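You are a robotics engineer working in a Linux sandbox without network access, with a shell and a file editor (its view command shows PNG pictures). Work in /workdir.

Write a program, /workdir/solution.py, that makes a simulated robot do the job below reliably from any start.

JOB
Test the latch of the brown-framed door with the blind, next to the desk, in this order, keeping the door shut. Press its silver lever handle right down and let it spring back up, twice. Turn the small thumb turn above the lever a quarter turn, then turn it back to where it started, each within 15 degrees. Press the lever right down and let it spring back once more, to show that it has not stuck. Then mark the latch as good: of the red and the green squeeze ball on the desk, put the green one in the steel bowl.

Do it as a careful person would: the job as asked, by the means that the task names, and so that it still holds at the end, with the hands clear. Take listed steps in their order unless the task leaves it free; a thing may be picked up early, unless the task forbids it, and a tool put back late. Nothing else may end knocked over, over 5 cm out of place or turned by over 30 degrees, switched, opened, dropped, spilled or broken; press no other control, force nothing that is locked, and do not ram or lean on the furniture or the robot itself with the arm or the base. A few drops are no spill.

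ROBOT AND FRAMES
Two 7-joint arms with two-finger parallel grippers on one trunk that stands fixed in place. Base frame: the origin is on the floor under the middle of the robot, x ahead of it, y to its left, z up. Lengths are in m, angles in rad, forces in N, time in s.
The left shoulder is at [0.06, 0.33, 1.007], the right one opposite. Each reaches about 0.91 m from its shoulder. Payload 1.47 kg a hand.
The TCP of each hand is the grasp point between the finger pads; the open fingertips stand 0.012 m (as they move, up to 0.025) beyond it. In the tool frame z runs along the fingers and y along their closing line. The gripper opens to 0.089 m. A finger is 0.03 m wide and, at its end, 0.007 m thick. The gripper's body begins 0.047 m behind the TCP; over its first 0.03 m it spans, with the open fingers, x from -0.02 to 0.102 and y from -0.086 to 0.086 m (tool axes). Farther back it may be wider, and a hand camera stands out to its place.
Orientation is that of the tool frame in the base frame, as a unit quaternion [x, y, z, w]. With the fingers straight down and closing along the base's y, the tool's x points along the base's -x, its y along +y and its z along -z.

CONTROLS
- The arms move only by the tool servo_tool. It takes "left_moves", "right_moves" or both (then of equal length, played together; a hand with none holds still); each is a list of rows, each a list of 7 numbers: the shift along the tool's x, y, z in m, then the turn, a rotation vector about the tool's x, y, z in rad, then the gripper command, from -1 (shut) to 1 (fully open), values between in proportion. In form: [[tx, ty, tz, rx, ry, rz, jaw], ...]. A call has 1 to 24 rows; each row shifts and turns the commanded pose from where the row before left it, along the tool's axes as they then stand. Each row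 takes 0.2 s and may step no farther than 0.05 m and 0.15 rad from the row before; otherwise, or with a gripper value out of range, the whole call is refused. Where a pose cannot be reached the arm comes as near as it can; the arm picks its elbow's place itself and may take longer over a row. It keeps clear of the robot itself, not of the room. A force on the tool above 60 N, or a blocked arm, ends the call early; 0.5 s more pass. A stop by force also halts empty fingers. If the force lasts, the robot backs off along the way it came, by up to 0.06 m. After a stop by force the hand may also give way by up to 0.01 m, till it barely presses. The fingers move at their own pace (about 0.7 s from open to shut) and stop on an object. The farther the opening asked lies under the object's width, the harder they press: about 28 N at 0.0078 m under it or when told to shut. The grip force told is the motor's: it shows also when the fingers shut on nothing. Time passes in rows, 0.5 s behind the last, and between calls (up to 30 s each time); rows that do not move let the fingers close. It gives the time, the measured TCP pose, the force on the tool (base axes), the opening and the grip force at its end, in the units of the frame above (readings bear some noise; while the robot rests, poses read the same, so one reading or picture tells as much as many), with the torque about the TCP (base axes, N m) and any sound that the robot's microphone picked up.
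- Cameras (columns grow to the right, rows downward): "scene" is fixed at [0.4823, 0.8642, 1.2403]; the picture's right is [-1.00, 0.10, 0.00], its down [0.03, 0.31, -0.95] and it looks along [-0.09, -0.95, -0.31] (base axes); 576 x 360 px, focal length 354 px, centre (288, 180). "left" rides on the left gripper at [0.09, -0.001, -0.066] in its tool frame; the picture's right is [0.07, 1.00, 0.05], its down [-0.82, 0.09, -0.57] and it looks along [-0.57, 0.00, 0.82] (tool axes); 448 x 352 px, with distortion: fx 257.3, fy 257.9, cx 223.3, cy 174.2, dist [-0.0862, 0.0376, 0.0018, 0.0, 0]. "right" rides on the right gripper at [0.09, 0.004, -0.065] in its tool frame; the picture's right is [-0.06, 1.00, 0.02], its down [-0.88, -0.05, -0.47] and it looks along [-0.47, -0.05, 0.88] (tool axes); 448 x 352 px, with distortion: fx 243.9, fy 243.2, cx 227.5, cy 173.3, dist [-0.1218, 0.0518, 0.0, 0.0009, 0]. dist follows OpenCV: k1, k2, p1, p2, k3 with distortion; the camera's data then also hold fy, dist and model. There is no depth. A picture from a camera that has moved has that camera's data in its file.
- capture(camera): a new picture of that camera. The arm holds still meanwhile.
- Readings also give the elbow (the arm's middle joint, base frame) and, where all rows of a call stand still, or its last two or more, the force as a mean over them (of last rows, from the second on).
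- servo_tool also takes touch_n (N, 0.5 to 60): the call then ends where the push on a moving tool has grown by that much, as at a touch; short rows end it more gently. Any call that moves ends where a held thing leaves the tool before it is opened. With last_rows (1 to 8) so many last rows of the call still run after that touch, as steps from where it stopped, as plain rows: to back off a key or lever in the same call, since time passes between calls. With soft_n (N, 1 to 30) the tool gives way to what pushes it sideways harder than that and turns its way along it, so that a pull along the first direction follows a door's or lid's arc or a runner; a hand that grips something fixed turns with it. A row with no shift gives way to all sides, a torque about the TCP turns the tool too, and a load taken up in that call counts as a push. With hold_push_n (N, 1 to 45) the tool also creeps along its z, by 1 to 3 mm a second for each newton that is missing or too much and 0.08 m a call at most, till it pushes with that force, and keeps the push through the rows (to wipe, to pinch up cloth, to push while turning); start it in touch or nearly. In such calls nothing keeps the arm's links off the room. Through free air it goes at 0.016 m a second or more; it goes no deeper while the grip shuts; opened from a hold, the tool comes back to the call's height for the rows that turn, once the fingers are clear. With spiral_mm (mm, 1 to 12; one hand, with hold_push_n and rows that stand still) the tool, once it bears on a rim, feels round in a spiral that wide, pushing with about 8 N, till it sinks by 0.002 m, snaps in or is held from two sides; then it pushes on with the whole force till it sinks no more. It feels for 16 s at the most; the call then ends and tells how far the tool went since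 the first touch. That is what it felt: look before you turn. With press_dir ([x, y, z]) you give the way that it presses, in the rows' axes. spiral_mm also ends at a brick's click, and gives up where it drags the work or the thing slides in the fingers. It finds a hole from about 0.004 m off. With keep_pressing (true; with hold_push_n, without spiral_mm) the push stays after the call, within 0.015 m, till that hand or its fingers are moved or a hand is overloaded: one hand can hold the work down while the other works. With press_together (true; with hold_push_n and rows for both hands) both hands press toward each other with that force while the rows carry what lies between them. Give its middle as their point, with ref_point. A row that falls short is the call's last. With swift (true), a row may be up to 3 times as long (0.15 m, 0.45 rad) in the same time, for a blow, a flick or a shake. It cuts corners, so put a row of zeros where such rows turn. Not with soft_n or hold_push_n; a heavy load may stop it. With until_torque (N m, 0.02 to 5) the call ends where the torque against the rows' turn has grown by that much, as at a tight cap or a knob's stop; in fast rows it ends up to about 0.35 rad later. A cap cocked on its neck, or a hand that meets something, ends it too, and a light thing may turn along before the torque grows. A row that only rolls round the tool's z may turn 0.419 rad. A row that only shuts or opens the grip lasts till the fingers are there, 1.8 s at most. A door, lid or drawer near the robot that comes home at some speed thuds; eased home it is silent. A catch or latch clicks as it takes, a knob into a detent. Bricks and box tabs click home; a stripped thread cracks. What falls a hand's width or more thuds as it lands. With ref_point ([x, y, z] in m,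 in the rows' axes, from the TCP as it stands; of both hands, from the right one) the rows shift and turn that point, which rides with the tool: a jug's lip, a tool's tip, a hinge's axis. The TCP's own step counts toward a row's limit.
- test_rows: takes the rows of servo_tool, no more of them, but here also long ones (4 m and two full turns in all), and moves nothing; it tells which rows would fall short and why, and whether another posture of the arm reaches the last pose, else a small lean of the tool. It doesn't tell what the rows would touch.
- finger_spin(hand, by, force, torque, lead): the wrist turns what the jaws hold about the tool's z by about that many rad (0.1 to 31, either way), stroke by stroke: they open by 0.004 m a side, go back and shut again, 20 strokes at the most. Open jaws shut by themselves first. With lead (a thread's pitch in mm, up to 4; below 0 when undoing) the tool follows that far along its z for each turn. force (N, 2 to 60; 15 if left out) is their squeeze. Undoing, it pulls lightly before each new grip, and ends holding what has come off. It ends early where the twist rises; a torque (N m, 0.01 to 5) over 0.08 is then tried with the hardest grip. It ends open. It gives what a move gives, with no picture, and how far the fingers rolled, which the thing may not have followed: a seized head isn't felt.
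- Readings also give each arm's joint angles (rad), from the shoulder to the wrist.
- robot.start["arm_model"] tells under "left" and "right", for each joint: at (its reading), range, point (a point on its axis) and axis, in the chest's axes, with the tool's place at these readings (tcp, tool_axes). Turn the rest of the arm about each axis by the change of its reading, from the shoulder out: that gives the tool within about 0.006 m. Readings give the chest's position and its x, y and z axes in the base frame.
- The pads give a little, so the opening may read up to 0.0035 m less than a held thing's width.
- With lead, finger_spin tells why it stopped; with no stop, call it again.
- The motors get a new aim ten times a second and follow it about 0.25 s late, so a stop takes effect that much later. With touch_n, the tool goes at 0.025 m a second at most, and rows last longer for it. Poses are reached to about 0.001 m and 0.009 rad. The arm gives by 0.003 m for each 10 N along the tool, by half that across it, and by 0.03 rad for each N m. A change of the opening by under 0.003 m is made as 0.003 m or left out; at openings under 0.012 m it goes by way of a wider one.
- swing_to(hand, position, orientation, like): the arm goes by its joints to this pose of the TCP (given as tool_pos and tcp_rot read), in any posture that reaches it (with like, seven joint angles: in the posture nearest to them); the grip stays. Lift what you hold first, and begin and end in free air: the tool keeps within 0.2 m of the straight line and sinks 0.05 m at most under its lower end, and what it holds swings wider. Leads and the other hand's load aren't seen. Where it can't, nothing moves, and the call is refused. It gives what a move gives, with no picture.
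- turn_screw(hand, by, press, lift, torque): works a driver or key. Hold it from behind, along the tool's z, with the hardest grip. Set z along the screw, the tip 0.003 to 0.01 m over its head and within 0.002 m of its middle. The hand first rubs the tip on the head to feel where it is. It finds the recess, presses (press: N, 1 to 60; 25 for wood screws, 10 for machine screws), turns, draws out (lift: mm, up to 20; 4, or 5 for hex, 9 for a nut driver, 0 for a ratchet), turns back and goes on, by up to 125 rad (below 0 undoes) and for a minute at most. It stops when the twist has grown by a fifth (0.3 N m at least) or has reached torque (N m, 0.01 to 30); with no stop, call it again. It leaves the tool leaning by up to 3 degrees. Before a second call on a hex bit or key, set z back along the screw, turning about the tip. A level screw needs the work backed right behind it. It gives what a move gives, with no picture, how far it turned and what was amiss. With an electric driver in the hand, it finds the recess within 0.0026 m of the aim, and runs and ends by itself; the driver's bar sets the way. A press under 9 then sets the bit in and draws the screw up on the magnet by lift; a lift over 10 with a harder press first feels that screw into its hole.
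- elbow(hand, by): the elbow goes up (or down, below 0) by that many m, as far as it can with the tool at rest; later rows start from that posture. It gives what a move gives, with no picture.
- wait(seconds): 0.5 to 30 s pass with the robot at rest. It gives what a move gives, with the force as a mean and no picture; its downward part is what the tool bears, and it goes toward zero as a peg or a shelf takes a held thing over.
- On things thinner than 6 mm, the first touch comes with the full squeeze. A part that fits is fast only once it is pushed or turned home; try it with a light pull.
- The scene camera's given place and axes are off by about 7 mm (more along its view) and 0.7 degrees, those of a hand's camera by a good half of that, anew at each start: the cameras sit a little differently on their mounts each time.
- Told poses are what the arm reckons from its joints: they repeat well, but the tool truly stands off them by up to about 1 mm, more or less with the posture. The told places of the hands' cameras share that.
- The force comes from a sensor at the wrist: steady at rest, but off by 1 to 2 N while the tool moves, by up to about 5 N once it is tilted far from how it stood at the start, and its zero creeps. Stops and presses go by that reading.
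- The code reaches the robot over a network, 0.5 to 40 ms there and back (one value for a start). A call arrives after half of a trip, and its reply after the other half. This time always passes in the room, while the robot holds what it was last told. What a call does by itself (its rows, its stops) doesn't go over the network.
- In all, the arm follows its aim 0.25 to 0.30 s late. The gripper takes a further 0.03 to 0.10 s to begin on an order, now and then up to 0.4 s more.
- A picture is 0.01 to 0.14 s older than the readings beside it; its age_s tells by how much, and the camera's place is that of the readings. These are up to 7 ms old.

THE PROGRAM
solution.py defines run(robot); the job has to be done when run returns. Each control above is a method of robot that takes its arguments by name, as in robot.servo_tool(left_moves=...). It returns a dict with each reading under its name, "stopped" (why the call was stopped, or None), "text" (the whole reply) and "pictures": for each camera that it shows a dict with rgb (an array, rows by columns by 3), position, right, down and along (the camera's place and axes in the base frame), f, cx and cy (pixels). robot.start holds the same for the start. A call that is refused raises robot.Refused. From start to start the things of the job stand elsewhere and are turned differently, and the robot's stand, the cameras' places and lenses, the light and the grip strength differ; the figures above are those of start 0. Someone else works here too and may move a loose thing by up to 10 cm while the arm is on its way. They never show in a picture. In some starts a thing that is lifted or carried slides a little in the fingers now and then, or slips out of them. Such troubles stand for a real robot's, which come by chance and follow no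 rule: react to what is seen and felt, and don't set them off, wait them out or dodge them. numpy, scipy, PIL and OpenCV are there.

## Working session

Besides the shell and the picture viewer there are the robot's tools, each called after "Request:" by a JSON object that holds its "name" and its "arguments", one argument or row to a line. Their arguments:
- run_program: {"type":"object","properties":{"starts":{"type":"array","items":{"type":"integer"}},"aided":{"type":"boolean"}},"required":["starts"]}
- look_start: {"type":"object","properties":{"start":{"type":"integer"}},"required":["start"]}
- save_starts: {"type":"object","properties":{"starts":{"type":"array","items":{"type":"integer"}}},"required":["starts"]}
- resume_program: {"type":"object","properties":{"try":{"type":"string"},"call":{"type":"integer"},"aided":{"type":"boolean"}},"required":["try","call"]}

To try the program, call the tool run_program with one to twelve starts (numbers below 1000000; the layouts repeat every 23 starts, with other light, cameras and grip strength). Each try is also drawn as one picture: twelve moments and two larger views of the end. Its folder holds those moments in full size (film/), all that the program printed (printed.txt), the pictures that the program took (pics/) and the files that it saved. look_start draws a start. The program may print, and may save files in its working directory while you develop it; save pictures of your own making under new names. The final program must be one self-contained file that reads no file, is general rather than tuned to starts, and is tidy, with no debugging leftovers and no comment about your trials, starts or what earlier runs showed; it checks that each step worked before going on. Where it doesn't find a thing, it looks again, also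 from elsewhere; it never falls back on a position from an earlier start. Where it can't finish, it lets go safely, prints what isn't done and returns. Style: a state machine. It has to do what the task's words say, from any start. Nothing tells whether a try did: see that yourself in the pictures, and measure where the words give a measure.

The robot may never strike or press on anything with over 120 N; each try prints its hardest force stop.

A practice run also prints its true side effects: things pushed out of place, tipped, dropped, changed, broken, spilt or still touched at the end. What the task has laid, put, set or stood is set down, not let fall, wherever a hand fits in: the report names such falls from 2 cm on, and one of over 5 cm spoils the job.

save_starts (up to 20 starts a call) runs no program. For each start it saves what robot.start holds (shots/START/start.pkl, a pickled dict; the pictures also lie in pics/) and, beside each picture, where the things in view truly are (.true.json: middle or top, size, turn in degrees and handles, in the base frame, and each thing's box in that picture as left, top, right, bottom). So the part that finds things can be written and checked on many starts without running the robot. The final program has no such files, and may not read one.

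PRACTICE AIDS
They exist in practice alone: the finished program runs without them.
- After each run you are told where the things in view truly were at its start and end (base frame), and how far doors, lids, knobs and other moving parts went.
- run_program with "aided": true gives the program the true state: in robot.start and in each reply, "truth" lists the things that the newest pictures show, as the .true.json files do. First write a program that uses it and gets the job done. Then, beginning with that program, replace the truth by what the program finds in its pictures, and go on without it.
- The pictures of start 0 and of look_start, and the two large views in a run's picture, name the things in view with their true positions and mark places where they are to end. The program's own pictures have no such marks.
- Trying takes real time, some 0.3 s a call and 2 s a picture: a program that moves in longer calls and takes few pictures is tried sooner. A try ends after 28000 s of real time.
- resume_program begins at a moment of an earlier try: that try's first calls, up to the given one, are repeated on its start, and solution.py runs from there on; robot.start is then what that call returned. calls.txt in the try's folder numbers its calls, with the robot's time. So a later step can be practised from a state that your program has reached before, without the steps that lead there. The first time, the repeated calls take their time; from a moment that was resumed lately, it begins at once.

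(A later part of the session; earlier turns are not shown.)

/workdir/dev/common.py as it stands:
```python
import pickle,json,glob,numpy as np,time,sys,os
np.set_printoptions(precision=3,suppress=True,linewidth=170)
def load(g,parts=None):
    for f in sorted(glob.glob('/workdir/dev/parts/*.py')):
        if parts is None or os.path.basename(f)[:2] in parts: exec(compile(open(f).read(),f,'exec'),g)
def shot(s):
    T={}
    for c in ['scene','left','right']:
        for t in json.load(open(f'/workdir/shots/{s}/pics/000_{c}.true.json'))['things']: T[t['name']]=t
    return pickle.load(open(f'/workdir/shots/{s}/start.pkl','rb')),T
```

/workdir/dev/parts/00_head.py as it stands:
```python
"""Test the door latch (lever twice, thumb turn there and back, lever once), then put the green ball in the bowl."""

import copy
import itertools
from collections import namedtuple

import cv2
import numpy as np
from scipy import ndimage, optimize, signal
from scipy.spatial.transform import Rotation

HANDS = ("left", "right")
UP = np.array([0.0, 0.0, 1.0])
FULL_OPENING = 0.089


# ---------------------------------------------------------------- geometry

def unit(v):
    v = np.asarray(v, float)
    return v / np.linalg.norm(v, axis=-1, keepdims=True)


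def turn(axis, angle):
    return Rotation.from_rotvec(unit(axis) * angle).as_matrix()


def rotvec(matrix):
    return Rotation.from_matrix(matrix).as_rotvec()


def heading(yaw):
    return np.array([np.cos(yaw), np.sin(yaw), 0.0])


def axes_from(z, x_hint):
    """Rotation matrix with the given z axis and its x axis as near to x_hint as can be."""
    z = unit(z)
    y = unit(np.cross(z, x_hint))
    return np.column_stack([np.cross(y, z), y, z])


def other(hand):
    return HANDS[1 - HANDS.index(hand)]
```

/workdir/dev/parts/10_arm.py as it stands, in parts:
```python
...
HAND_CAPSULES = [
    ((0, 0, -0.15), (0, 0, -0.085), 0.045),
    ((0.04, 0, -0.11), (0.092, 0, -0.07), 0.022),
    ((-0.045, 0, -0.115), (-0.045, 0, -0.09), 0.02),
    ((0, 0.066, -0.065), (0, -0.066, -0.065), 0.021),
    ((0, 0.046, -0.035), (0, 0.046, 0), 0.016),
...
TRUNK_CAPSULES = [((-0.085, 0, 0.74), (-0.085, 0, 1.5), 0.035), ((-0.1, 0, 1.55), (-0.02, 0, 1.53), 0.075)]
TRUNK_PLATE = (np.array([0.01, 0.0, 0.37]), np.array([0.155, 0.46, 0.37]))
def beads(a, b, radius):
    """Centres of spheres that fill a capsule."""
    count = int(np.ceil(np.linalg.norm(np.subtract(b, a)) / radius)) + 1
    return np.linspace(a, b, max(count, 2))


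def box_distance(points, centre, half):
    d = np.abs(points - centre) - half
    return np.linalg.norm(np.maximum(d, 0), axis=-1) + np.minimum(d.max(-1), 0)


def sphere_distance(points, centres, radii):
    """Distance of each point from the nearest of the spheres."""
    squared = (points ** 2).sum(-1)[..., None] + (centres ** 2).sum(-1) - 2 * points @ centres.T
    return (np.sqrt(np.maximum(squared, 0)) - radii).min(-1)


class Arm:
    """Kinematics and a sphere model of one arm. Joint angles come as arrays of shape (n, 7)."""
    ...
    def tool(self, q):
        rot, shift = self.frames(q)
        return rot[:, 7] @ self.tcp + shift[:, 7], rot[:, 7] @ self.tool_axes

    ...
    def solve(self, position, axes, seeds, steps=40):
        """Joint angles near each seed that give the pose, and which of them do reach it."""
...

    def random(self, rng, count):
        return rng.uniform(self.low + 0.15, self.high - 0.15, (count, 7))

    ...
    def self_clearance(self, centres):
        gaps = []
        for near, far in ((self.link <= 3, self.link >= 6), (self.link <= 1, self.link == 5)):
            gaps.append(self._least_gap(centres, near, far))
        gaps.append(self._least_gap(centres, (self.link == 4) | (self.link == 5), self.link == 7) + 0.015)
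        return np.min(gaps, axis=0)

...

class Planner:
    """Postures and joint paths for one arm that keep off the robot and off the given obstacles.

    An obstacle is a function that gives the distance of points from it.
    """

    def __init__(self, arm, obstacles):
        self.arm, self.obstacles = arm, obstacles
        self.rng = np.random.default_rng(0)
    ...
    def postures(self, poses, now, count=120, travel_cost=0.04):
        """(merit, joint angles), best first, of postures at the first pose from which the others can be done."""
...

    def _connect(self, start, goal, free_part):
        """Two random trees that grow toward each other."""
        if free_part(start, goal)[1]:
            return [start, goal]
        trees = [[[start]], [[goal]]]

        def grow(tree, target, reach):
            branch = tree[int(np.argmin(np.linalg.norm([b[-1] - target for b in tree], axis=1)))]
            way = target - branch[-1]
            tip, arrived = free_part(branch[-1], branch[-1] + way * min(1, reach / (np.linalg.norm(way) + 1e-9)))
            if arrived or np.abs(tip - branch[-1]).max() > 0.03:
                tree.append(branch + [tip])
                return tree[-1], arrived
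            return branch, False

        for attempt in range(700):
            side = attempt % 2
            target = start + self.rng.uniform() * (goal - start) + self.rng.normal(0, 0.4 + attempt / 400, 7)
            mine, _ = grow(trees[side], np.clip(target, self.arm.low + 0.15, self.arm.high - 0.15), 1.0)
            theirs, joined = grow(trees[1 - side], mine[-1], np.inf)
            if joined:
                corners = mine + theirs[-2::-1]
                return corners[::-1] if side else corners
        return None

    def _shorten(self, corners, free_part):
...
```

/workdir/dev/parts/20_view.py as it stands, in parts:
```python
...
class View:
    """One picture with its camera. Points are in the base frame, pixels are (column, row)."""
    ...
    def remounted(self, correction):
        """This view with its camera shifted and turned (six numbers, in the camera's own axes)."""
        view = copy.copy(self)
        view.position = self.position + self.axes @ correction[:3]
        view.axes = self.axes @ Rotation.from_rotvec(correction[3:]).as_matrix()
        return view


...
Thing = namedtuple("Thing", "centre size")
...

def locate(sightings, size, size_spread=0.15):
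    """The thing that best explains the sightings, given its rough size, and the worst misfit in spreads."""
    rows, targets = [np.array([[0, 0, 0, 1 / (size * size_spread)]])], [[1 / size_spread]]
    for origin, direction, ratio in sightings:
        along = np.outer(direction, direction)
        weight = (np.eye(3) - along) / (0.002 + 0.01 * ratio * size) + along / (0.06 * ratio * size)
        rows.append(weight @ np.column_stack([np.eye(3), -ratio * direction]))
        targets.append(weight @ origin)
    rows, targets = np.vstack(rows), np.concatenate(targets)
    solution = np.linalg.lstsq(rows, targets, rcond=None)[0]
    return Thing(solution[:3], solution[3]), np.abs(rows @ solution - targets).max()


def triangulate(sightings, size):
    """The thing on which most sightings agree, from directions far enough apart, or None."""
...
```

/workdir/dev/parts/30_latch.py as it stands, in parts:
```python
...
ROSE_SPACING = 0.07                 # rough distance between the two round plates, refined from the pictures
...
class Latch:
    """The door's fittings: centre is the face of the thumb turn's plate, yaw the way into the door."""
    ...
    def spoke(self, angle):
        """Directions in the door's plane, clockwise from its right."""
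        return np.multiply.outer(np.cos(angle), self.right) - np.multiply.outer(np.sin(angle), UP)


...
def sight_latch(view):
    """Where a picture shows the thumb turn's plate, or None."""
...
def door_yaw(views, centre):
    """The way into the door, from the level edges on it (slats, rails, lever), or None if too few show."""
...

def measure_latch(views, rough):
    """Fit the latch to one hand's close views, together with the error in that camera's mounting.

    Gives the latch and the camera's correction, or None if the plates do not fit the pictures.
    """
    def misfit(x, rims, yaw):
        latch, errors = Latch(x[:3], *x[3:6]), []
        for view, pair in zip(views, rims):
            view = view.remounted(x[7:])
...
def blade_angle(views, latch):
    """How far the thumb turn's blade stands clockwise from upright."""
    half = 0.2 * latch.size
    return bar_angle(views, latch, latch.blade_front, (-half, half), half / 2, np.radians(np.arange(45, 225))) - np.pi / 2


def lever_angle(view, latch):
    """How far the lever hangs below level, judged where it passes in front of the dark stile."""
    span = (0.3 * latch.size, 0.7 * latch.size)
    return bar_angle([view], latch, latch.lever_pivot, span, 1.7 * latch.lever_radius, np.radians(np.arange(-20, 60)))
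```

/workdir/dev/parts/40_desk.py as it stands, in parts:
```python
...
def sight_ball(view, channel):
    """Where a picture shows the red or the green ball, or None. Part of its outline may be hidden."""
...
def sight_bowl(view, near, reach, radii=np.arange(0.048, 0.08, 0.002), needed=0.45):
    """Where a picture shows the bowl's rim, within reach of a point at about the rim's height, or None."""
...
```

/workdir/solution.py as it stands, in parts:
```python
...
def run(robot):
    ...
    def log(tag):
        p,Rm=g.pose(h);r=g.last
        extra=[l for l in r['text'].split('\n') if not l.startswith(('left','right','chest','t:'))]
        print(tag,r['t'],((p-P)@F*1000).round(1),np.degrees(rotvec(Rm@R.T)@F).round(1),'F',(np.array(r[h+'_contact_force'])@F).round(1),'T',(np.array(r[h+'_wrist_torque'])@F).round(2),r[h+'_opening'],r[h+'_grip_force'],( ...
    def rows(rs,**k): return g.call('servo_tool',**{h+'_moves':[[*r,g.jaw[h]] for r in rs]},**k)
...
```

```bash
cd /workdir/dev && python3 - <<'E'
s=open('parts/10_arm.py').read()
a=s.index('class Planner:');b=s.index('    def _connect(')
s=s[:a]+'''# One way to do a step: how much less it is liked, and its tool poses, of which the first is in free air.
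Way = namedtuple("Way", "penalty poses")
Plan = namedtuple("Plan", "merit postures poses")


class Planner:
    """Postures and joint paths for one arm that keep off the robot and off the given obstacles.

    An obstacle is a function that gives the distance of points from it.
    """

    def __init__(self, arm, obstacles, rng):
        self.arm, self.obstacles, self.rng = arm, obstacles, rng
        trunk = [(c, r) for a, b, r in TRUNK_CAPSULES for c in beads(a, b, r)]
        self.trunk = [np.array(column) for column in zip(*trunk)]

    def gaps(self, q, at_work=False):
        """The free room round each moving sphere. A hand at work may come as near to things as it must."""
        centres = self.arm.spheres(q)
        room = np.min([obstacle(centres) for obstacle in self.obstacles], axis=0)
        if at_work:
            room[:, self.arm.link == 7] = np.inf
        trunk = np.minimum(sphere_distance(centres, *self.trunk), box_distance(centres, *TRUNK_PLATE))
        gaps = (np.minimum(room, trunk) - self.arm.radii)[:, self.arm.link > 0]
        return np.column_stack([gaps, self.arm.self_clearance(centres) + 0.01])

    def plans(self, ways, now):
        """Plans for any of the ways, best first: roomy, easy for the joints and near the present posture."""
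        plans = []
        for way in sorted(ways, key=lambda way: way.penalty):
            if plans and plans[0].merit > 1.9 - way.penalty:
                break
            seeds = np.vstack([now, now + self.rng.normal(0, 0.5, (40, 7)), self.arm.random(self.rng, 110)])
            found = self._follow(way, seeds, now)
            if found:
                seeds = np.repeat([plan.postures[0] for plan in found[:4]], 10, axis=0)
                found += self._follow(way, seeds + self.rng.normal(0, 0.25, seeds.shape), now)[:1]
            plans = sorted(plans + found, key=lambda plan: -plan.merit)
        return plans

    def _follow(self, way, seeds, now):
        """The best plans that begin near the seeds and get through all of the way's poses."""
        q, reached = self.arm.solve(*way.poses[0], seeds)
        tracks = q[reached][:, None]
        for pose in in_steps(way.poses, 0.08, 0.42):
            if not len(tracks):
                break
            q, reached = self.arm.solve(*pose, tracks[:, -1], 10)
            smooth = np.abs(q - tracks[:, -1]).max(1) < 0.9
            tracks = np.concatenate([tracks, q[:, None]], axis=1)[reached & smooth]
        if not len(tracks):
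            return []
        q = tracks.reshape(-1, 7)
        gap = np.minimum(self.gaps(tracks[:, 0]).min(1) + 0.01, self.gaps(q, True).reshape(len(tracks), -1).min(1))
        ease = self.arm.ease(q).reshape(len(tracks), -1).min(1)
        merit = np.minimum(gap / 0.055, 1) + ease - 0.06 * np.linalg.norm(tracks[:, 0] - now, axis=1) - way.penalty
        usable = [i for i in np.argsort(-merit) if gap[i] > 0.018 and ease[i] > 0.15]
        return [Plan(merit[i], tracks[i], way.poses) for i in usable[:6]]

    def aside(self, now):
        """Postures near the present one with room all round, best first."""
        spread = self.rng.uniform(0.1, 0.9, (3000, 1))
        q = np.clip(now + spread * self.rng.normal(size=(3000, 7)), self.arm.low + 0.3, self.arm.high - 0.3)
        gap = np.concatenate([self.gaps(part).min(1) for part in np.split(q, 20)])
        merit = np.minimum(gap / 0.06, 1) + 0.3 * self.arm.ease(q) - 0.12 * np.linalg.norm(q - now, axis=1)
        return q[np.argsort(-merit)[:4]]

    def path(self, start, goal):
        """Corners of a free joint path, or None. A part that starts or ends close to something may not go closer."""
        ends = np.array([start, goal])
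        end_gaps = self.gaps(ends)

        def free_part(a, b, margin):
            q = np.linspace(a, b, int(np.abs(b - a).max() / 0.04) + 2)
            from_ends = np.linalg.norm(q[:, None] - ends, axis=-1)[..., None]
            needed = np.minimum(margin, (end_gaps - 0.004 + 0.02 * from_ends).min(1))
            blocked = np.flatnonzero((self.gaps(q) < needed).any(1))
            return (q[max(blocked[0] - 3, 0)], False) if len(blocked) else (b, True)

        for margin in (0.045, 0.03, 0.018):
            test = functools.partial(free_part, margin=margin)
            corners = self._connect(start, goal, test)
            if corners:
                return self._shorten(corners, test)
        return None

'''+s[b:]
s=s.replace("range(700)","range(400)").replace("attempt / 400","attempt / 300")
open('parts/10_arm.py','w').write(s)
s=open('parts/00_head.py').read()
s=s.replace("import itertools\n","import enum\nimport functools\nimport itertools\n")
s=s.replace('''def other(hand):''','''def in_steps(poses, shift, angle):
    """The poses after the first, with enough between them that no step is longer than shift or angle."""
    for (p0, r0), (p1, r1) in zip(poses, poses[1:]):
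        twist = rotvec(r0.T @ r1)
        count = int(max(np.linalg.norm(p1 - p0) / shift, np.linalg.norm(twist) / angle)) + 1
        for part in np.arange(1, count + 1) / count:
            yield p0 + part * (p1 - p0), r0 @ Rotation.from_rotvec(part * twist).as_matrix()


def level_distance(a, b):
    return np.linalg.norm((a - b)[..., :2], axis=-1)


def other(hand):''')
s=s.replace('''FULL_OPENING = 0.089
''','''FULL_OPENING = 0.089
FINGER_TIP = 0.025         # how far nearly shut fingers reach beyond the TCP
FINGER_HALF_WIDTH = 0.015
FINGER_THICKNESS = 0.007


class Trouble(Exception):
    """A step did not work."""
''')
open('parts/00_head.py','w').write(s)
E
cat > parts/50_body.py <<'E'
# ---------------------------------------------------------------- driving the robot

class Body:
    """The robot, its latest readings, and the pose and opening that each hand was last told."""

    def __init__(self, robot):
        self.robot = robot
        self.readings = dict(robot.start)
        self.arms = {hand: Arm(hand, robot.start) for hand in HANDS}
        self.aim = {hand: self.pose(hand) for hand in HANDS}
        self.jaw = dict.fromkeys(HANDS, 1.0)
        self.first_views = {name: View(picture) for name, picture in robot.start["pictures"].items()}
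        self.mounts = {}
        for hand, (position, axes) in self.aim.items():
            view = self.first_views[hand]
            self.mounts[hand] = axes.T @ (view.position - position), axes_from(axes.T @ view.axes[:, 2], [1, 0, 0])

    def read(self, hand, name):
        return np.array(self.readings[f"{hand}_{name}"], float)

    def pose(self, hand):
        return self.read(hand, "tool_pos"), Rotation.from_quat(self.read(hand, "tcp_rot")).as_matrix()

    def joints(self, hand):
        return self.read(hand, "joint angles")

    def look(self, camera):
        return View(self.robot.capture(camera=camera)["pictures"][camera])

    def looking_pose(self, hand, eye, target, roll):
        """The tool pose that puts the hand's camera at the eye, facing the target."""
        offset, camera_axes = self.mounts[hand]
        axes = axes_from(target - eye, UP) @ turn(UP, roll) @ camera_axes.T
        return eye - axes @ offset, axes

    def _servo(self, hand, steps, **stops):
        rows = [[*map(float, step), self.jaw[hand]] for step in steps]
        self.readings.update(self.robot.servo_tool(**{f"{hand}_moves": rows}, **stops))
        if self.readings["stopped"]:
            self.aim[hand] = self.pose(hand)
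        return self.readings["stopped"]

    def grip(self, hand, opening):
        """Drive the fingers to an opening and give the opening that they reach."""
        self.jaw[hand] = float(np.clip(2 * opening / FULL_OPENING - 1, -1, 1))
        self._servo(hand, np.zeros((4, 6)))
        return float(self.read(hand, "opening"))

    def push(self, hand, poses, speed=0.1, spin=0.6, **stops):
        """Lead the tool through the poses, whatever it meets. Gives why it stopped early, or None."""
        track = [self.aim[hand], *in_steps([self.aim[hand], *poses], 0.2 * speed, 0.2 * spin)]
        steps = [[*r0.T @ (p1 - p0), *rotvec(r0.T @ r1)] for (p0, r0), (p1, r1) in zip(track, track[1:])]
        for first in range(0, len(steps), 24):
            stopped = self._servo(hand, steps[first:first + 24], **stops)
            if stopped:
                return stopped
        self.aim[hand] = track[-1]
        return None

    def move(self, hand, poses, speed=0.1):
        """Lead the tool through free air, and check that it arrives."""
        stopped = self.push(hand, poses, speed)
        if stopped or np.linalg.norm(self.pose(hand)[0] - poses[-1][0]) > 0.008:
            raise Trouble(f"the {hand} hand did not get where it was sent ({stopped or 'it fell short'})")

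    def shift(self, hand, offset, speed=0.1):
        position, axes = self.aim[hand]
        self.move(hand, [(position + offset, axes)], speed)

    def swing(self, hand, corners):
        """Follow a joint path in short swings; a piece that is refused is done by the servo."""
        arm = self.arms[hand]
        for a, b in zip(corners, corners[1:]):
            stations = np.linspace(a, b, int(np.abs(b - a).max() / 0.55) + 2)
            for here, there in zip(stations, stations[1:]):
                poses = list(zip(*arm.tool(np.linspace(here, there, 5)[1:])))
                position, axes = poses[-1]
                try:
                    self.readings.update(self.robot.swing_to(
                        hand=hand, position=position.tolist(), like=there.tolist(),
                        orientation=Rotation.from_matrix(axes).as_quat().tolist()))
                except self.robot.Refused as e:
                    print("refused", e, hand, self.joints(hand), there.round(3))  #DEV
                    self.move(hand, poses)
                if self.readings["stopped"]:
                    self.aim[hand] = self.pose(hand)
                    raise Trouble(f"the {hand} arm was stopped on its way ({self.readings['stopped']})")
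                self.aim[hand] = position, axes
                if np.abs(self.joints(hand) - there).max() > 0.25: print("off", hand, self.joints(hand), there.round(3))  #DEV


E
cat > parts/60_ways.py <<'E'
# ---------------------------------------------------------------- ways to do the steps

QUARTER = np.pi / 2
BALL_DEPTH = 0.009  # the middle of a held ball lies this far beyond the TCP
HOVER = 0.13        # a hand looks at what it is to take, or has left, from this far back


def latch_view_ways(latch):
    """Close looks with the camera over, beside and off the plates, so that its own error shows too."""
    ways = []
    for (side, side_cost), (back, back_cost), (yaw, yaw_cost) in itertools.product(
            ((1, 0), (-1, 0.6)), ((0.135, 0), (0.115, 0.2)), ((0, 0), (-0.35, 0.1), (0.35, 0.3))):
        axes = turn(UP, yaw) @ turn(latch.right, -0.1 * side) @ axes_from(latch.inward, side * UP)
        middle = latch.centre - 0.01 * UP - back * axes[:, 2]
        poses = [(middle, axes), (middle + 0.06 * latch.right, axes), (middle - 0.01 * UP, axes @ turn(UP, QUARTER)),
                 (middle - 0.04 * latch.right, axes @ turn(UP, 0.4))]
        ways.append(Way(side_cost + back_cost + yaw_cost, poses))
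    return ways


def on_lever(latch, angle):
    """Where the TCP is when the shut fingers lie with their edge on the lever and it is down by the angle."""
    edge = latch.lever_pivot + 0.7 * latch.lever_length * latch.spoke(angle) + latch.lever_radius * latch.spoke(angle - QUARTER)
    return edge + FINGER_HALF_WIDTH * UP + FINGER_THICKNESS * latch.right - 0.006 * latch.inward


def lever_ways(latch):
    """Wait over the lever, then go down with it. Fingers that come from the left or below press the door shut."""
    ways = []
    for (yaw, yaw_cost), (pitch, pitch_cost) in itertools.product(
            ((0, 0), (-0.22, 0.1), (-0.42, 0.3), (0.2, 0.5)), ((0, 0), (0.15, 0.25), (-0.15, 0.35))):
        axes = turn(UP, yaw) @ turn(latch.right, pitch) @ axes_from(latch.inward, UP)
        top = on_lever(latch, 0)
        points = [top + 0.045 * UP - 0.025 * latch.inward, top + 0.018 * UP, on_lever(latch, 0.4), on_lever(latch, 0.9)]
        ways.append(Way(yaw_cost + pitch_cost, [(point, axes) for point in points]))
    return ways


def thumb_ways(latch, blade, angle):
    """Wait before the thumb turn, go in on its blade as it stands, and turn it clockwise by the angle."""
    ways = []
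    for (side, side_cost), (back, back_cost) in itertools.product(((1, 0), (-1, 0.2)), ((0.1, 0), (0.082, 0.15))):
        axes = turn(latch.inward, blade) @ axes_from(latch.inward, side * UP)
        hold = latch.centre - (FINGER_TIP + 0.004) * latch.inward
        poses = [(latch.centre - back * latch.inward, axes), (hold, axes), (hold, axes @ turn(UP, angle))]
        ways.append(Way(side_cost + back_cost, poses))
    return ways


def over_desk(shoulder, point, tilt, roll):
    """The pose that holds a ball at the point from above, the fingers leaning away from the shoulder by tilt."""
    away = unit((point - shoulder) * [1, 1, 0])
    axes = axes_from(np.sin(tilt) * away - np.cos(tilt) * UP, -away) @ turn(UP, roll)
    return point - BALL_DEPTH * axes[:, 2], axes


def backed(pose, distance):
    return pose[0] - distance * pose[1][:, 2], pose[1]


def raised(pose, height):
    return pose[0] + height * UP, pose[1]


def bowl_distance(points, bowl):
    return np.linalg.norm(np.maximum([level_distance(points, bowl.centre) - bowl.size,
                                      points[..., 2] - bowl.centre[2]], 0), axis=0)


def hand_gap(pose, distance, with_fingers):
    """The least gap between the open hand in a pose and things whose distance is given as a function."""
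    spheres = [(c, r) for a, b, r in HAND_CAPSULES[:4] for c in beads(a, b, r)]
    if with_fingers:
        spheres += [((x, y, z), 0.008) for x in (-0.009, 0.009) for y in (-0.051, 0.051) for z in (-0.04, -0.02, 0.004)]
    centres, radii = (np.array(column) for column in zip(*spheres))
    return (distance(pose[0] + centres @ pose[1].T) - radii).min()


E
cat > parts/70_job.py <<'E'
# ---------------------------------------------------------------- the job

class State(enum.Enum):
    FIND_DOOR = enum.auto()
    MEASURE_LATCH = enum.auto()
    PRESS_LEVER = enum.auto()
    TURN_THUMB = enum.auto()
    RETURN_THUMB = enum.auto()
    LEAVE_DOOR = enum.auto()
    FIND_THINGS = enum.auto()
    PICK_BALL = enum.auto()
    CARRY_BALL = enum.auto()
    SET_BALL_DOWN = enum.auto()
    CHECK_BALL = enum.auto()
    DONE = enum.auto()


DOOR_STATES = (State.FIND_DOOR, State.MEASURE_LATCH, State.PRESS_LEVER, State.TURN_THUMB, State.RETURN_THUMB)
LATCH_TEST = (
    ("first press of the lever", State.PRESS_LEVER),
    ("second press of the lever", State.PRESS_LEVER),
    ("quarter turn of the thumb turn", State.TURN_THUMB),
    ("turning the thumb turn back", State.RETURN_THUMB),
    ("last press of the lever", State.PRESS_LEVER),
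)
TRIES_PER_STATE = 5
# Places close to the robot from which the left hand looks round for the door, and the headings it looks in.
LOOKOUTS = (((0.29, 0.13, 1.38), -0.9), ((0.29, 0.15, 1.17), -0.9), ((0.2, 0.08, 1.28), -0.4),
            ((0.31, 0.2, 1.28), -1.4), ((0.22, 0.05, 1.14), -0.7), ((0.27, 0.3, 1.33), 0.3),
            ((0.22, 0.05, 1.45), -0.9), ((0.27, 0.36, 1.2), 1.1))
# Places from which it looks at things on the desk: toward its shoulder, to the left, and up from them.
DESK_LOOKOUTS = ((0.2, 0.09, 0.36), (0.16, -0.09, 0.33), (0.08, 0.0, 0.42), (0.28, 0.0, 0.5),
                 (0.15, 0.2, 0.5), (0.15, -0.2, 0.5))


class Job:
    """The state machine. Each state has a method of its name, which gives the next state or raises Trouble."""

    def __init__(self, robot):
        self.body = Body(robot)
        self.rng = np.random.default_rng(0)
        self.hand = "left"
        self.steps_left = list(LATCH_TEST)
        self.latch = self.correction = None
        self.blade = self.blade_home = self.lever_rest = None
        self.ball = self.red_ball = self.bowl = None
        self.desk = 0.9
        self.holding = None

    def run(self):
        state, failures = State.FIND_DOOR, dict.fromkeys(State, 0)
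        while state is not State.DONE:
            try:
                print("--", state.name, self.body.readings["t"], self.hand)  #DEV
                state = getattr(self, state.name.lower())()
            except (Trouble, self.body.robot.Refused) as trouble:
                print(f"{state.name}: {trouble}")
                failures[state] += 1
                if failures[state] == TRIES_PER_STATE:
                    self.give_up(state)
                    return
                state = self.recover(state)
        print("Done: the latch is tested and the green ball lies in the bowl.")

    def recover(self, state):
        """Get the hand clear after a failed step and say where to go on."""
        if state in DOOR_STATES:
            self.back_off_door()
            return State.FIND_DOOR if state in DOOR_STATES[:2] else State.MEASURE_LATCH
        if self.holding == "ball" and not self.has_ball():
            self.holding = None
        self.back_off_desk()
        return State.FIND_THINGS

    def give_up(self, state):
        if state in DOOR_STATES:
            self.back_off_door()
        else:
            if self.holding == "ball" and self.has_ball():
                self.put_ball_back()
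            self.holding = None
            self.back_off_desk()
        undone = [name for name, _ in self.steps_left] + ["putting the green ball in the bowl"]
        print("Not done: " + "; ".join(undone) + ".")

    def back_off_door(self):
        if self.latch is None:
            return
        if self.holding:
            self.body.grip(self.hand, 0.03)
            self.holding = None
        position, axes = self.body.pose(self.hand)
        distance = (self.latch.centre - position) @ self.latch.inward
        if distance < 0.08:
            over_lever = position + max(0, on_lever(self.latch, 0)[2] + 0.02 - position[2]) * UP
            self.body.push(self.hand, [(over_lever, axes), (over_lever - (0.09 - distance) * self.latch.inward, axes)])

    def back_off_desk(self):
        pose = self.body.pose(self.hand)
        if pose[0][2] < self.desk + 0.15:
            self.body.push(self.hand, [raised(pose, self.desk + 0.16 - pose[0][2])], 0.08)

    # ------------------------------------------------------------ getting about

    def obstacles(self):
        """The room as far as it is known. Where it is not, the arms keep close to the robot."""
        behind = [lambda p: np.maximum(p[..., 2] - 1.0, p[..., 0] + 0.2), lambda p: p[..., 0] + 0.5,
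                  lambda p: p[..., 2] - self.desk]
        latch = self.latch
        if latch is None:
            return behind + [lambda p: 0.5 - p[..., 0], lambda p: 0.42 - p @ heading(-0.8)]

        def out(p):
            return (latch.centre - p) @ latch.inward

        def right(p):
            return (p - latch.centre) @ latch.right

        fittings = np.vstack([beads(latch.lever_pivot, latch.lever_pivot + latch.lever_length * latch.right, 0.015),
                              latch.blade_front + 0.008 * latch.inward])
        return behind + [
            lambda p: out(p) - 0.018,                                    # door, blind and window
            lambda p: np.maximum(out(p) - 0.045, 0.38 - right(p)),       # the blind's wand, on the hinge side
            lambda p: sphere_distance(p, fittings, latch.lever_radius),
            lambda p: np.minimum(0.66 - right(p), right(p) + 1.0),       # side wall, far end of the desk
            lambda p: np.max([p[..., 2] - self.desk - 0.07, 0.25 - p[..., 0], right(p) + 0.28], axis=0),  # on the desk
        ]

    def arm_obstacle(self, hand, postures, last_link=7, margin=0.0):
        arm = self.body.arms[hand]
        chosen = arm.link <= last_link
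        centres = arm.spheres(np.atleast_2d(postures))[:, chosen]
        radii = np.tile(arm.radii[chosen], len(centres)) + margin
        return functools.partial(sphere_distance, centres=centres.reshape(-1, 3), radii=radii)

    def planner(self, hand, *more):
        return Planner(self.body.arms[hand], self.obstacles() + list(more), self.rng)

    def plans(self, hand, ways):
        """Plans that take it that the other arm will make room."""
        column = self.arm_obstacle(other(hand), self.body.joints(other(hand)), last_link=0, margin=0.01)
        return self.planner(hand, column).plans(ways, self.body.joints(hand))

    def merit(self, hand, ways):
        return max((plan.merit for plan in self.plans(hand, ways)), default=-np.inf)

    def travel(self, hand, goals):
        """Swing to the first of the postures to which there is a free path; say whether there was one."""
        planner = self.planner(hand, self.arm_obstacle(other(hand), self.body.joints(other(hand))))
        for goal in goals:
            corners = planner.gaps(goal[None]).min() > 0.005 and planner.path(self.body.joints(hand), goal)
            if corners:
                self.body.swing(hand, corners)
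                return True
        return False

    def make_room(self, hand, postures):
        """Take the other arm out of the way of these postures; say whether it is clear of them."""
        idle = other(hand)
        arm, needed = self.body.arms[idle], self.arm_obstacle(hand, postures, margin=0.02)

        def gap():
            return (needed(arm.spheres(self.body.joints(idle)[None])[0]) - arm.radii)[arm.link > 0].min()

        if gap() < 0.025:
            present = self.arm_obstacle(hand, self.body.joints(hand))
            self.travel(idle, self.planner(idle, needed, present).aside(self.body.joints(idle)))
        return gap() > 0

    def reach(self, hand, ways):
        """Go to where the best of the ways begins, in a posture fit for all of it, and give its poses."""
        for plan in self.plans(hand, ways)[:4]:
            if self.make_room(hand, plan.postures) and self.travel(hand, plan.postures[:1]):
                print("reach", hand, round(plan.merit, 2), plan.postures[0].round(2), plan.poses[0][1][:, 2].round(2), plan.poses[0][1][:, 0].round(2))  #DEV
                return plan.poses
        raise Trouble(f"the {hand} arm has no free way to its next place")

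    def look_from(self, hand, eye, target):
        """The hand's view of the target from the eye, or None if it cannot get there."""
        rolls = ((0, 0), (np.pi, 0), (QUARTER, 0.15), (-QUARTER, 0.15))
        try:
            self.reach(hand, [Way(cost, [self.body.looking_pose(hand, eye, target, roll)]) for roll, cost in rolls])
        except Trouble:
            return None
        return self.body.look(hand)

    # ------------------------------------------------------------ the door

    def find_door(self):
        """Look round until several views agree on the latch. The balls in those views give the desk's height."""
        views = list(self.body.first_views.values()) if self.latch is None else []
        sightings = [sight_latch(view) for view in views]
        found, looks = None, 0
        for eye, yaw in LOOKOUTS:
            eye = np.array(eye) + self.rng.uniform(-0.01, 0.01, 3)
            target = found.centre - 0.08 * UP if found else (eye + 0.6 * heading(yaw)) * [1, 1, 0] + 1.05 * UP
            view = self.look_from("left", eye, target)
            if view is None:
                continue
            looks += 1
            views.append(view)
            sightings.append(sight_latch(view))
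            found = triangulate(sightings, ROSE_SPACING)
            inward = door_yaw(views, found.centre) if found and looks > 1 else None
            if inward is not None:
                self.latch = Latch(found.centre, inward, found.size, found.size)
                print("rough", found, np.degrees(inward))  #DEV
                for colour in (RED, GREEN):
                    ball = triangulate([sight_ball(view, colour) for view in views], BALL_RADIUS)
                    self.desk = ball.centre[2] - ball.size if ball else self.desk
                return State.MEASURE_LATCH
        raise Trouble("the door's lever and thumb turn were not found")

    def measure_latch(self):
        """Choose the arm that suits the door, and measure the latch from close by with its camera."""
        latch = self.latch
        tasks = latch_view_ways(latch), lever_ways(latch), thumb_ways(latch, 0, QUARTER)
        merits = {hand: min(self.merit(hand, ways) for ways in tasks) for hand in HANDS}
        print(merits)  #DEV
        self.hand = hand = max(merits, key=merits.get)
        poses = self.reach(hand, tasks[0])
        self.body.grip(hand, FULL_OPENING)
        views = []
        for pose in poses:
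            self.body.move(hand, [pose])
            views.append(self.body.look(hand))
        found = triangulate([sight_latch(view) for view in views], ROSE_SPACING)
        fit = found and fit_latch(views, Latch(found.centre, latch.yaw, found.size, found.size))
        if not fit:
            raise Trouble("the latch was not recognised from close by")
        self.latch, self.correction = fit
        views = [view.remounted(self.correction) for view in views]
        self.see_blade(views)
        if self.blade_home is None:
            self.blade_home = self.blade
        print(f"Thumb turn at {self.latch.centre.round(4)}, standing at {np.degrees(self.blade):.0f} degrees; "
              f"the door faces {np.degrees(self.latch.yaw):.1f} degrees.")
        return self.steps_left[0][1]

    def see_blade(self, views):
        """Update the blade's angle. It looks the same after half a turn, so take the one nearest to the last."""
        last = self.blade or 0.0
        self.blade = last + (blade_angle(views, self.latch) - last + QUARTER) % np.pi - QUARTER

    def step_done(self, note):
        print(f"{self.steps_left.pop(0)[0].capitalize()}: {note}.")
        return self.steps_left[0][1] if self.steps_left else State.LEAVE_DOOR

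    def press_lever(self):
        """Press the lever to its stop with the shut fingers, lift them off, and see that it has sprung back."""
        body, hand, latch = self.body, self.hand, self.latch
        waiting, (above, axes) = self.reach(hand, lever_ways(latch))[:2]
        body.grip(hand, 0)
        body.move(hand, [(above, axes)])
        angle, force = self.push_lever_to_stop(axes)
        body.move(hand, [(on_lever(latch, angle / 2), axes), (above, axes), waiting], 0.12)
        rest = lever_angle(body.look(hand).remounted(self.correction), latch)
        if abs(rest) > np.radians(12):
            raise Trouble(f"the lever seems to hang at {np.degrees(rest):.0f} degrees")
        return self.step_done(f"stop felt at {np.degrees(angle):.0f} degrees and {force:.0f} N, "
                              f"seen back at {np.degrees(rest):.0f} degrees")

    def push_lever_to_stop(self, axes):
        """Go down along the lever's arc until the force grows but the fingers get no farther."""
        body, hand, latch = self.body, self.hand, self.latch
        unloaded = body.read(hand, "contact_force")
        target, history = on_lever(latch, 0.4) + 0.001 * latch.inward, []
        for _ in range(40):
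            stopped = body.push(hand, [(target, axes)], 0.04)
            position, force = body.pose(hand)[0], np.linalg.norm(body.read(hand, "contact_force") - unloaded)
            edge = position - FINGER_HALF_WIDTH * UP - FINGER_THICKNESS * latch.right - latch.lever_pivot
            angle = np.arctan2(-edge[2], edge @ latch.right) + latch.lever_radius / np.linalg.norm(edge)
            onward = latch.spoke(0.8 * angle + QUARTER)
            print("   ", (np.array([edge @ latch.right, edge @ latch.inward, edge[2]]) * 1000).round(1), round(np.degrees(angle), 1), round(force, 1), round((body.read(hand, "contact_force") - unloaded) @ latch.inward, 1), round(np.linalg.norm(target - position) * 1000, 1), body.readings["text"].count("thud"))  #DEV
            at_stop = any(force - old_force > max(4, 3000 * (position - old) @ onward) for old, old_force in history)
            if at_stop and angle > 0.45:
                return angle, force
            if stopped or force > 52 or angle > 1.2:
                break
            history.append((position, force))
            give = np.linalg.norm(target - position) / max(force, 3)
            step = np.clip(5 * give, 0.002, 0.005) * (2 if angle < 0.52 else 1)
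            target = target + step * (onward + 0.05 * latch.inward)
        raise Trouble(f"the lever's stop was not felt ({force:.0f} N at {np.degrees(angle):.0f} degrees)")

    def take_blade(self, angle):
        """Slide the fingers over the blade until they touch its plate, and shut them, ready to turn by the angle."""
        body, hand, latch = self.body, self.hand, self.latch
        hold, axes = self.reach(hand, thumb_ways(latch, self.blade, angle))[1]
        body.grip(hand, 0.028)
        body.move(hand, [(latch.blade_front - (FINGER_TIP + 0.01) * latch.inward, axes)])
        touched = body.push(hand, [(hold + 0.02 * latch.inward, axes)], 0.012, touch_n=4)
        position = body.pose(hand)[0]
        print("touch", (position - hold) @ latch.inward)  #DEV
        if not touched or (hold - position) @ latch.inward > 0.011:
            raise Trouble("the fingers did not meet the thumb turn's plate where it was seen")
        body.shift(hand, -0.004 * latch.inward)
        self.holding = "blade"
        if not 0.003 < body.grip(hand, 0) < 0.016:
            raise Trouble("the fingers did not shut on the thumb turn's blade")

    def turn_blade_to(self, goal):
        """Turn the blade toward an angle, but no farther than a stop, and say whether it got there."""
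        body, hand = self.body, self.hand
        if self.holding != "blade":
            self.take_blade(goal - self.blade)
        before, thickness = body.pose(hand)[1], body.read(hand, "opening")
        position, axes = body.aim[hand]
        body.push(hand, [(position, axes @ turn(UP, goal - self.blade))], spin=0.36, until_torque=0.5)
        self.blade += rotvec(before.T @ body.pose(hand)[1])[2]
        print("turned", body.readings["stopped"], body.read(hand, "contact_force"), body.read(hand, "wrist_torque"), thickness, body.read(hand, "opening"), body.readings["text"].count("click"))  #DEV
        if abs(body.read(hand, "opening") - thickness) > 0.004:
            raise Trouble("the blade did not stay flat between the fingers")
        return abs(self.blade - goal) < np.radians(10)

    def turn_thumb(self):
        """A quarter turn clockwise, or the other way if a stop is in the way."""
        if not any(self.turn_blade_to(self.blade_home + sense * QUARTER) for sense in (1, -1)):
            self.turn_blade_to(self.blade_home)
            raise Trouble("the thumb turn does not go a quarter turn either way")
        self.body.robot.wait(seconds=1.0)
        return self.step_done(f"turned by {np.degrees(self.blade - self.blade_home):.0f} degrees")

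    def return_thumb(self):
        """Turn the blade back, let go, and see that it stands as it did."""
        self.turn_blade_to(self.blade_home)
        self.back_off_door()
        self.see_blade([self.body.look(self.hand).remounted(self.correction)])
        off = np.degrees(self.blade - self.blade_home)
        if abs(off) > 9:
            raise Trouble(f"the thumb turn is still {off:.0f} degrees from where it started")
        return self.step_done(f"seen {off:.0f} degrees from where it started")

    def leave_door(self):
        latch, hand = self.latch, self.hand
        near_latch = functools.partial(sphere_distance, centres=latch.lever_pivot[None], radii=0.12)
        idle = self.arm_obstacle(other(hand), self.body.joints(other(hand)))
        self.travel(hand, self.planner(hand, near_latch, idle).aside(self.body.joints(hand)))
        self.body.grip(hand, FULL_OPENING)
        return State.FIND_THINGS

    # ------------------------------------------------------------ the ball

    def find_things(self):
        """Look at the desk from one place after another until the views agree on the green ball and the bowl."""
        hand = self.hand if self.holding else "left"
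        shoulder = self.body.arms[hand].points[0]
        greens, reds, bowls = [], [], []
        middle = (self.latch.centre - 0.55 * self.latch.right - 0.33 * self.latch.inward) * [1, 1, 0] + self.desk * UP

        def study(view):
            greens.append(sight_ball(view, GREEN))
            reds.append(sight_ball(view, RED))
            bowls.append(sight_bowl(view, middle + BOWL_HEIGHT * UP, 0.4))

        def guess(sightings, height):
            points = [at_height(s, self.desk + height) for s in sightings if s is not None]
            return next((p for p in points[::-1] if level_distance(p, middle) < 0.6), middle)

        if not self.holding and self.body.jaw[hand] < 1:
            self.body.grip(hand, FULL_OPENING)
        study(self.body.look("scene"))
        for back, left, up in DESK_LOOKOUTS:
            target = guess(bowls, BOWL_HEIGHT)
            if not self.holding:
                target = (target + guess(greens, BALL_RADIUS)) / 2
            away = unit((target - shoulder) * [1, 1, 0])
            view = self.look_from(hand, target - back * away + left * np.cross(UP, away) + up * UP, target)
            if view is None:
                continue
            study(view)
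            ball = self.ball if self.holding else triangulate(greens, BALL_RADIUS)
            bowl = triangulate(bowls, BOWL_RADIUS)
            if len(bowls) > 2 and ball and bowl and 0.025 < bowl.centre[2] - ball.centre[2] + ball.size < 0.09:
                self.ball, self.bowl, self.red_ball = ball, bowl, triangulate(reds, BALL_RADIUS)
                print(f"Green ball at {ball.centre.round(3)}, bowl's rim at {bowl.centre.round(3)}.")
                print(ball.size, bowl.size, self.red_ball)  #DEV
                if self.holding:
                    return State.CARRY_BALL
                if level_distance(ball.centre, bowl.centre) < bowl.size - 0.7 * ball.size:
                    return State.DONE
                self.desk = ball.centre[2] - ball.size
                return State.PICK_BALL
        raise Trouble("the green ball and the bowl were not both found")

    def desk_distance(self, points):
        """Distance from the desk, the bowl and the red ball."""
        distances = [points[..., 2] - self.desk + 0.01, bowl_distance(points, self.bowl)]
        if self.red_ball:
            distances.append(np.linalg.norm(points - self.red_ball.centre, axis=-1) - self.red_ball.size)
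        return np.min(distances, axis=0)

    def lift_height(self):
        """How far the ball is lifted to pass over the rim and the other ball."""
        return max(self.bowl.centre[2] - self.desk, 2 * self.ball.size) + 0.012

    def placing_ways(self, hand, roll):
        """Come over the bowl, go down into it and draw back; the hand leans only as far as its reach needs."""
        seat = np.append(self.bowl.centre[:2], self.desk + self.ball.size)
        for tilt in (0, 0.25, 0.45, 0.65, 0.85):
            pose = over_desk(self.body.arms[hand].points[0], seat, tilt, roll)
            if hand_gap(pose, self.desk_distance, False) > 0.002:
                over = raised(pose, self.lift_height())
                yield Way(tilt * (0.8 + abs(np.sin(roll))), [over, pose, over, backed(over, 0.08)])

    def picking_ways(self, hand):
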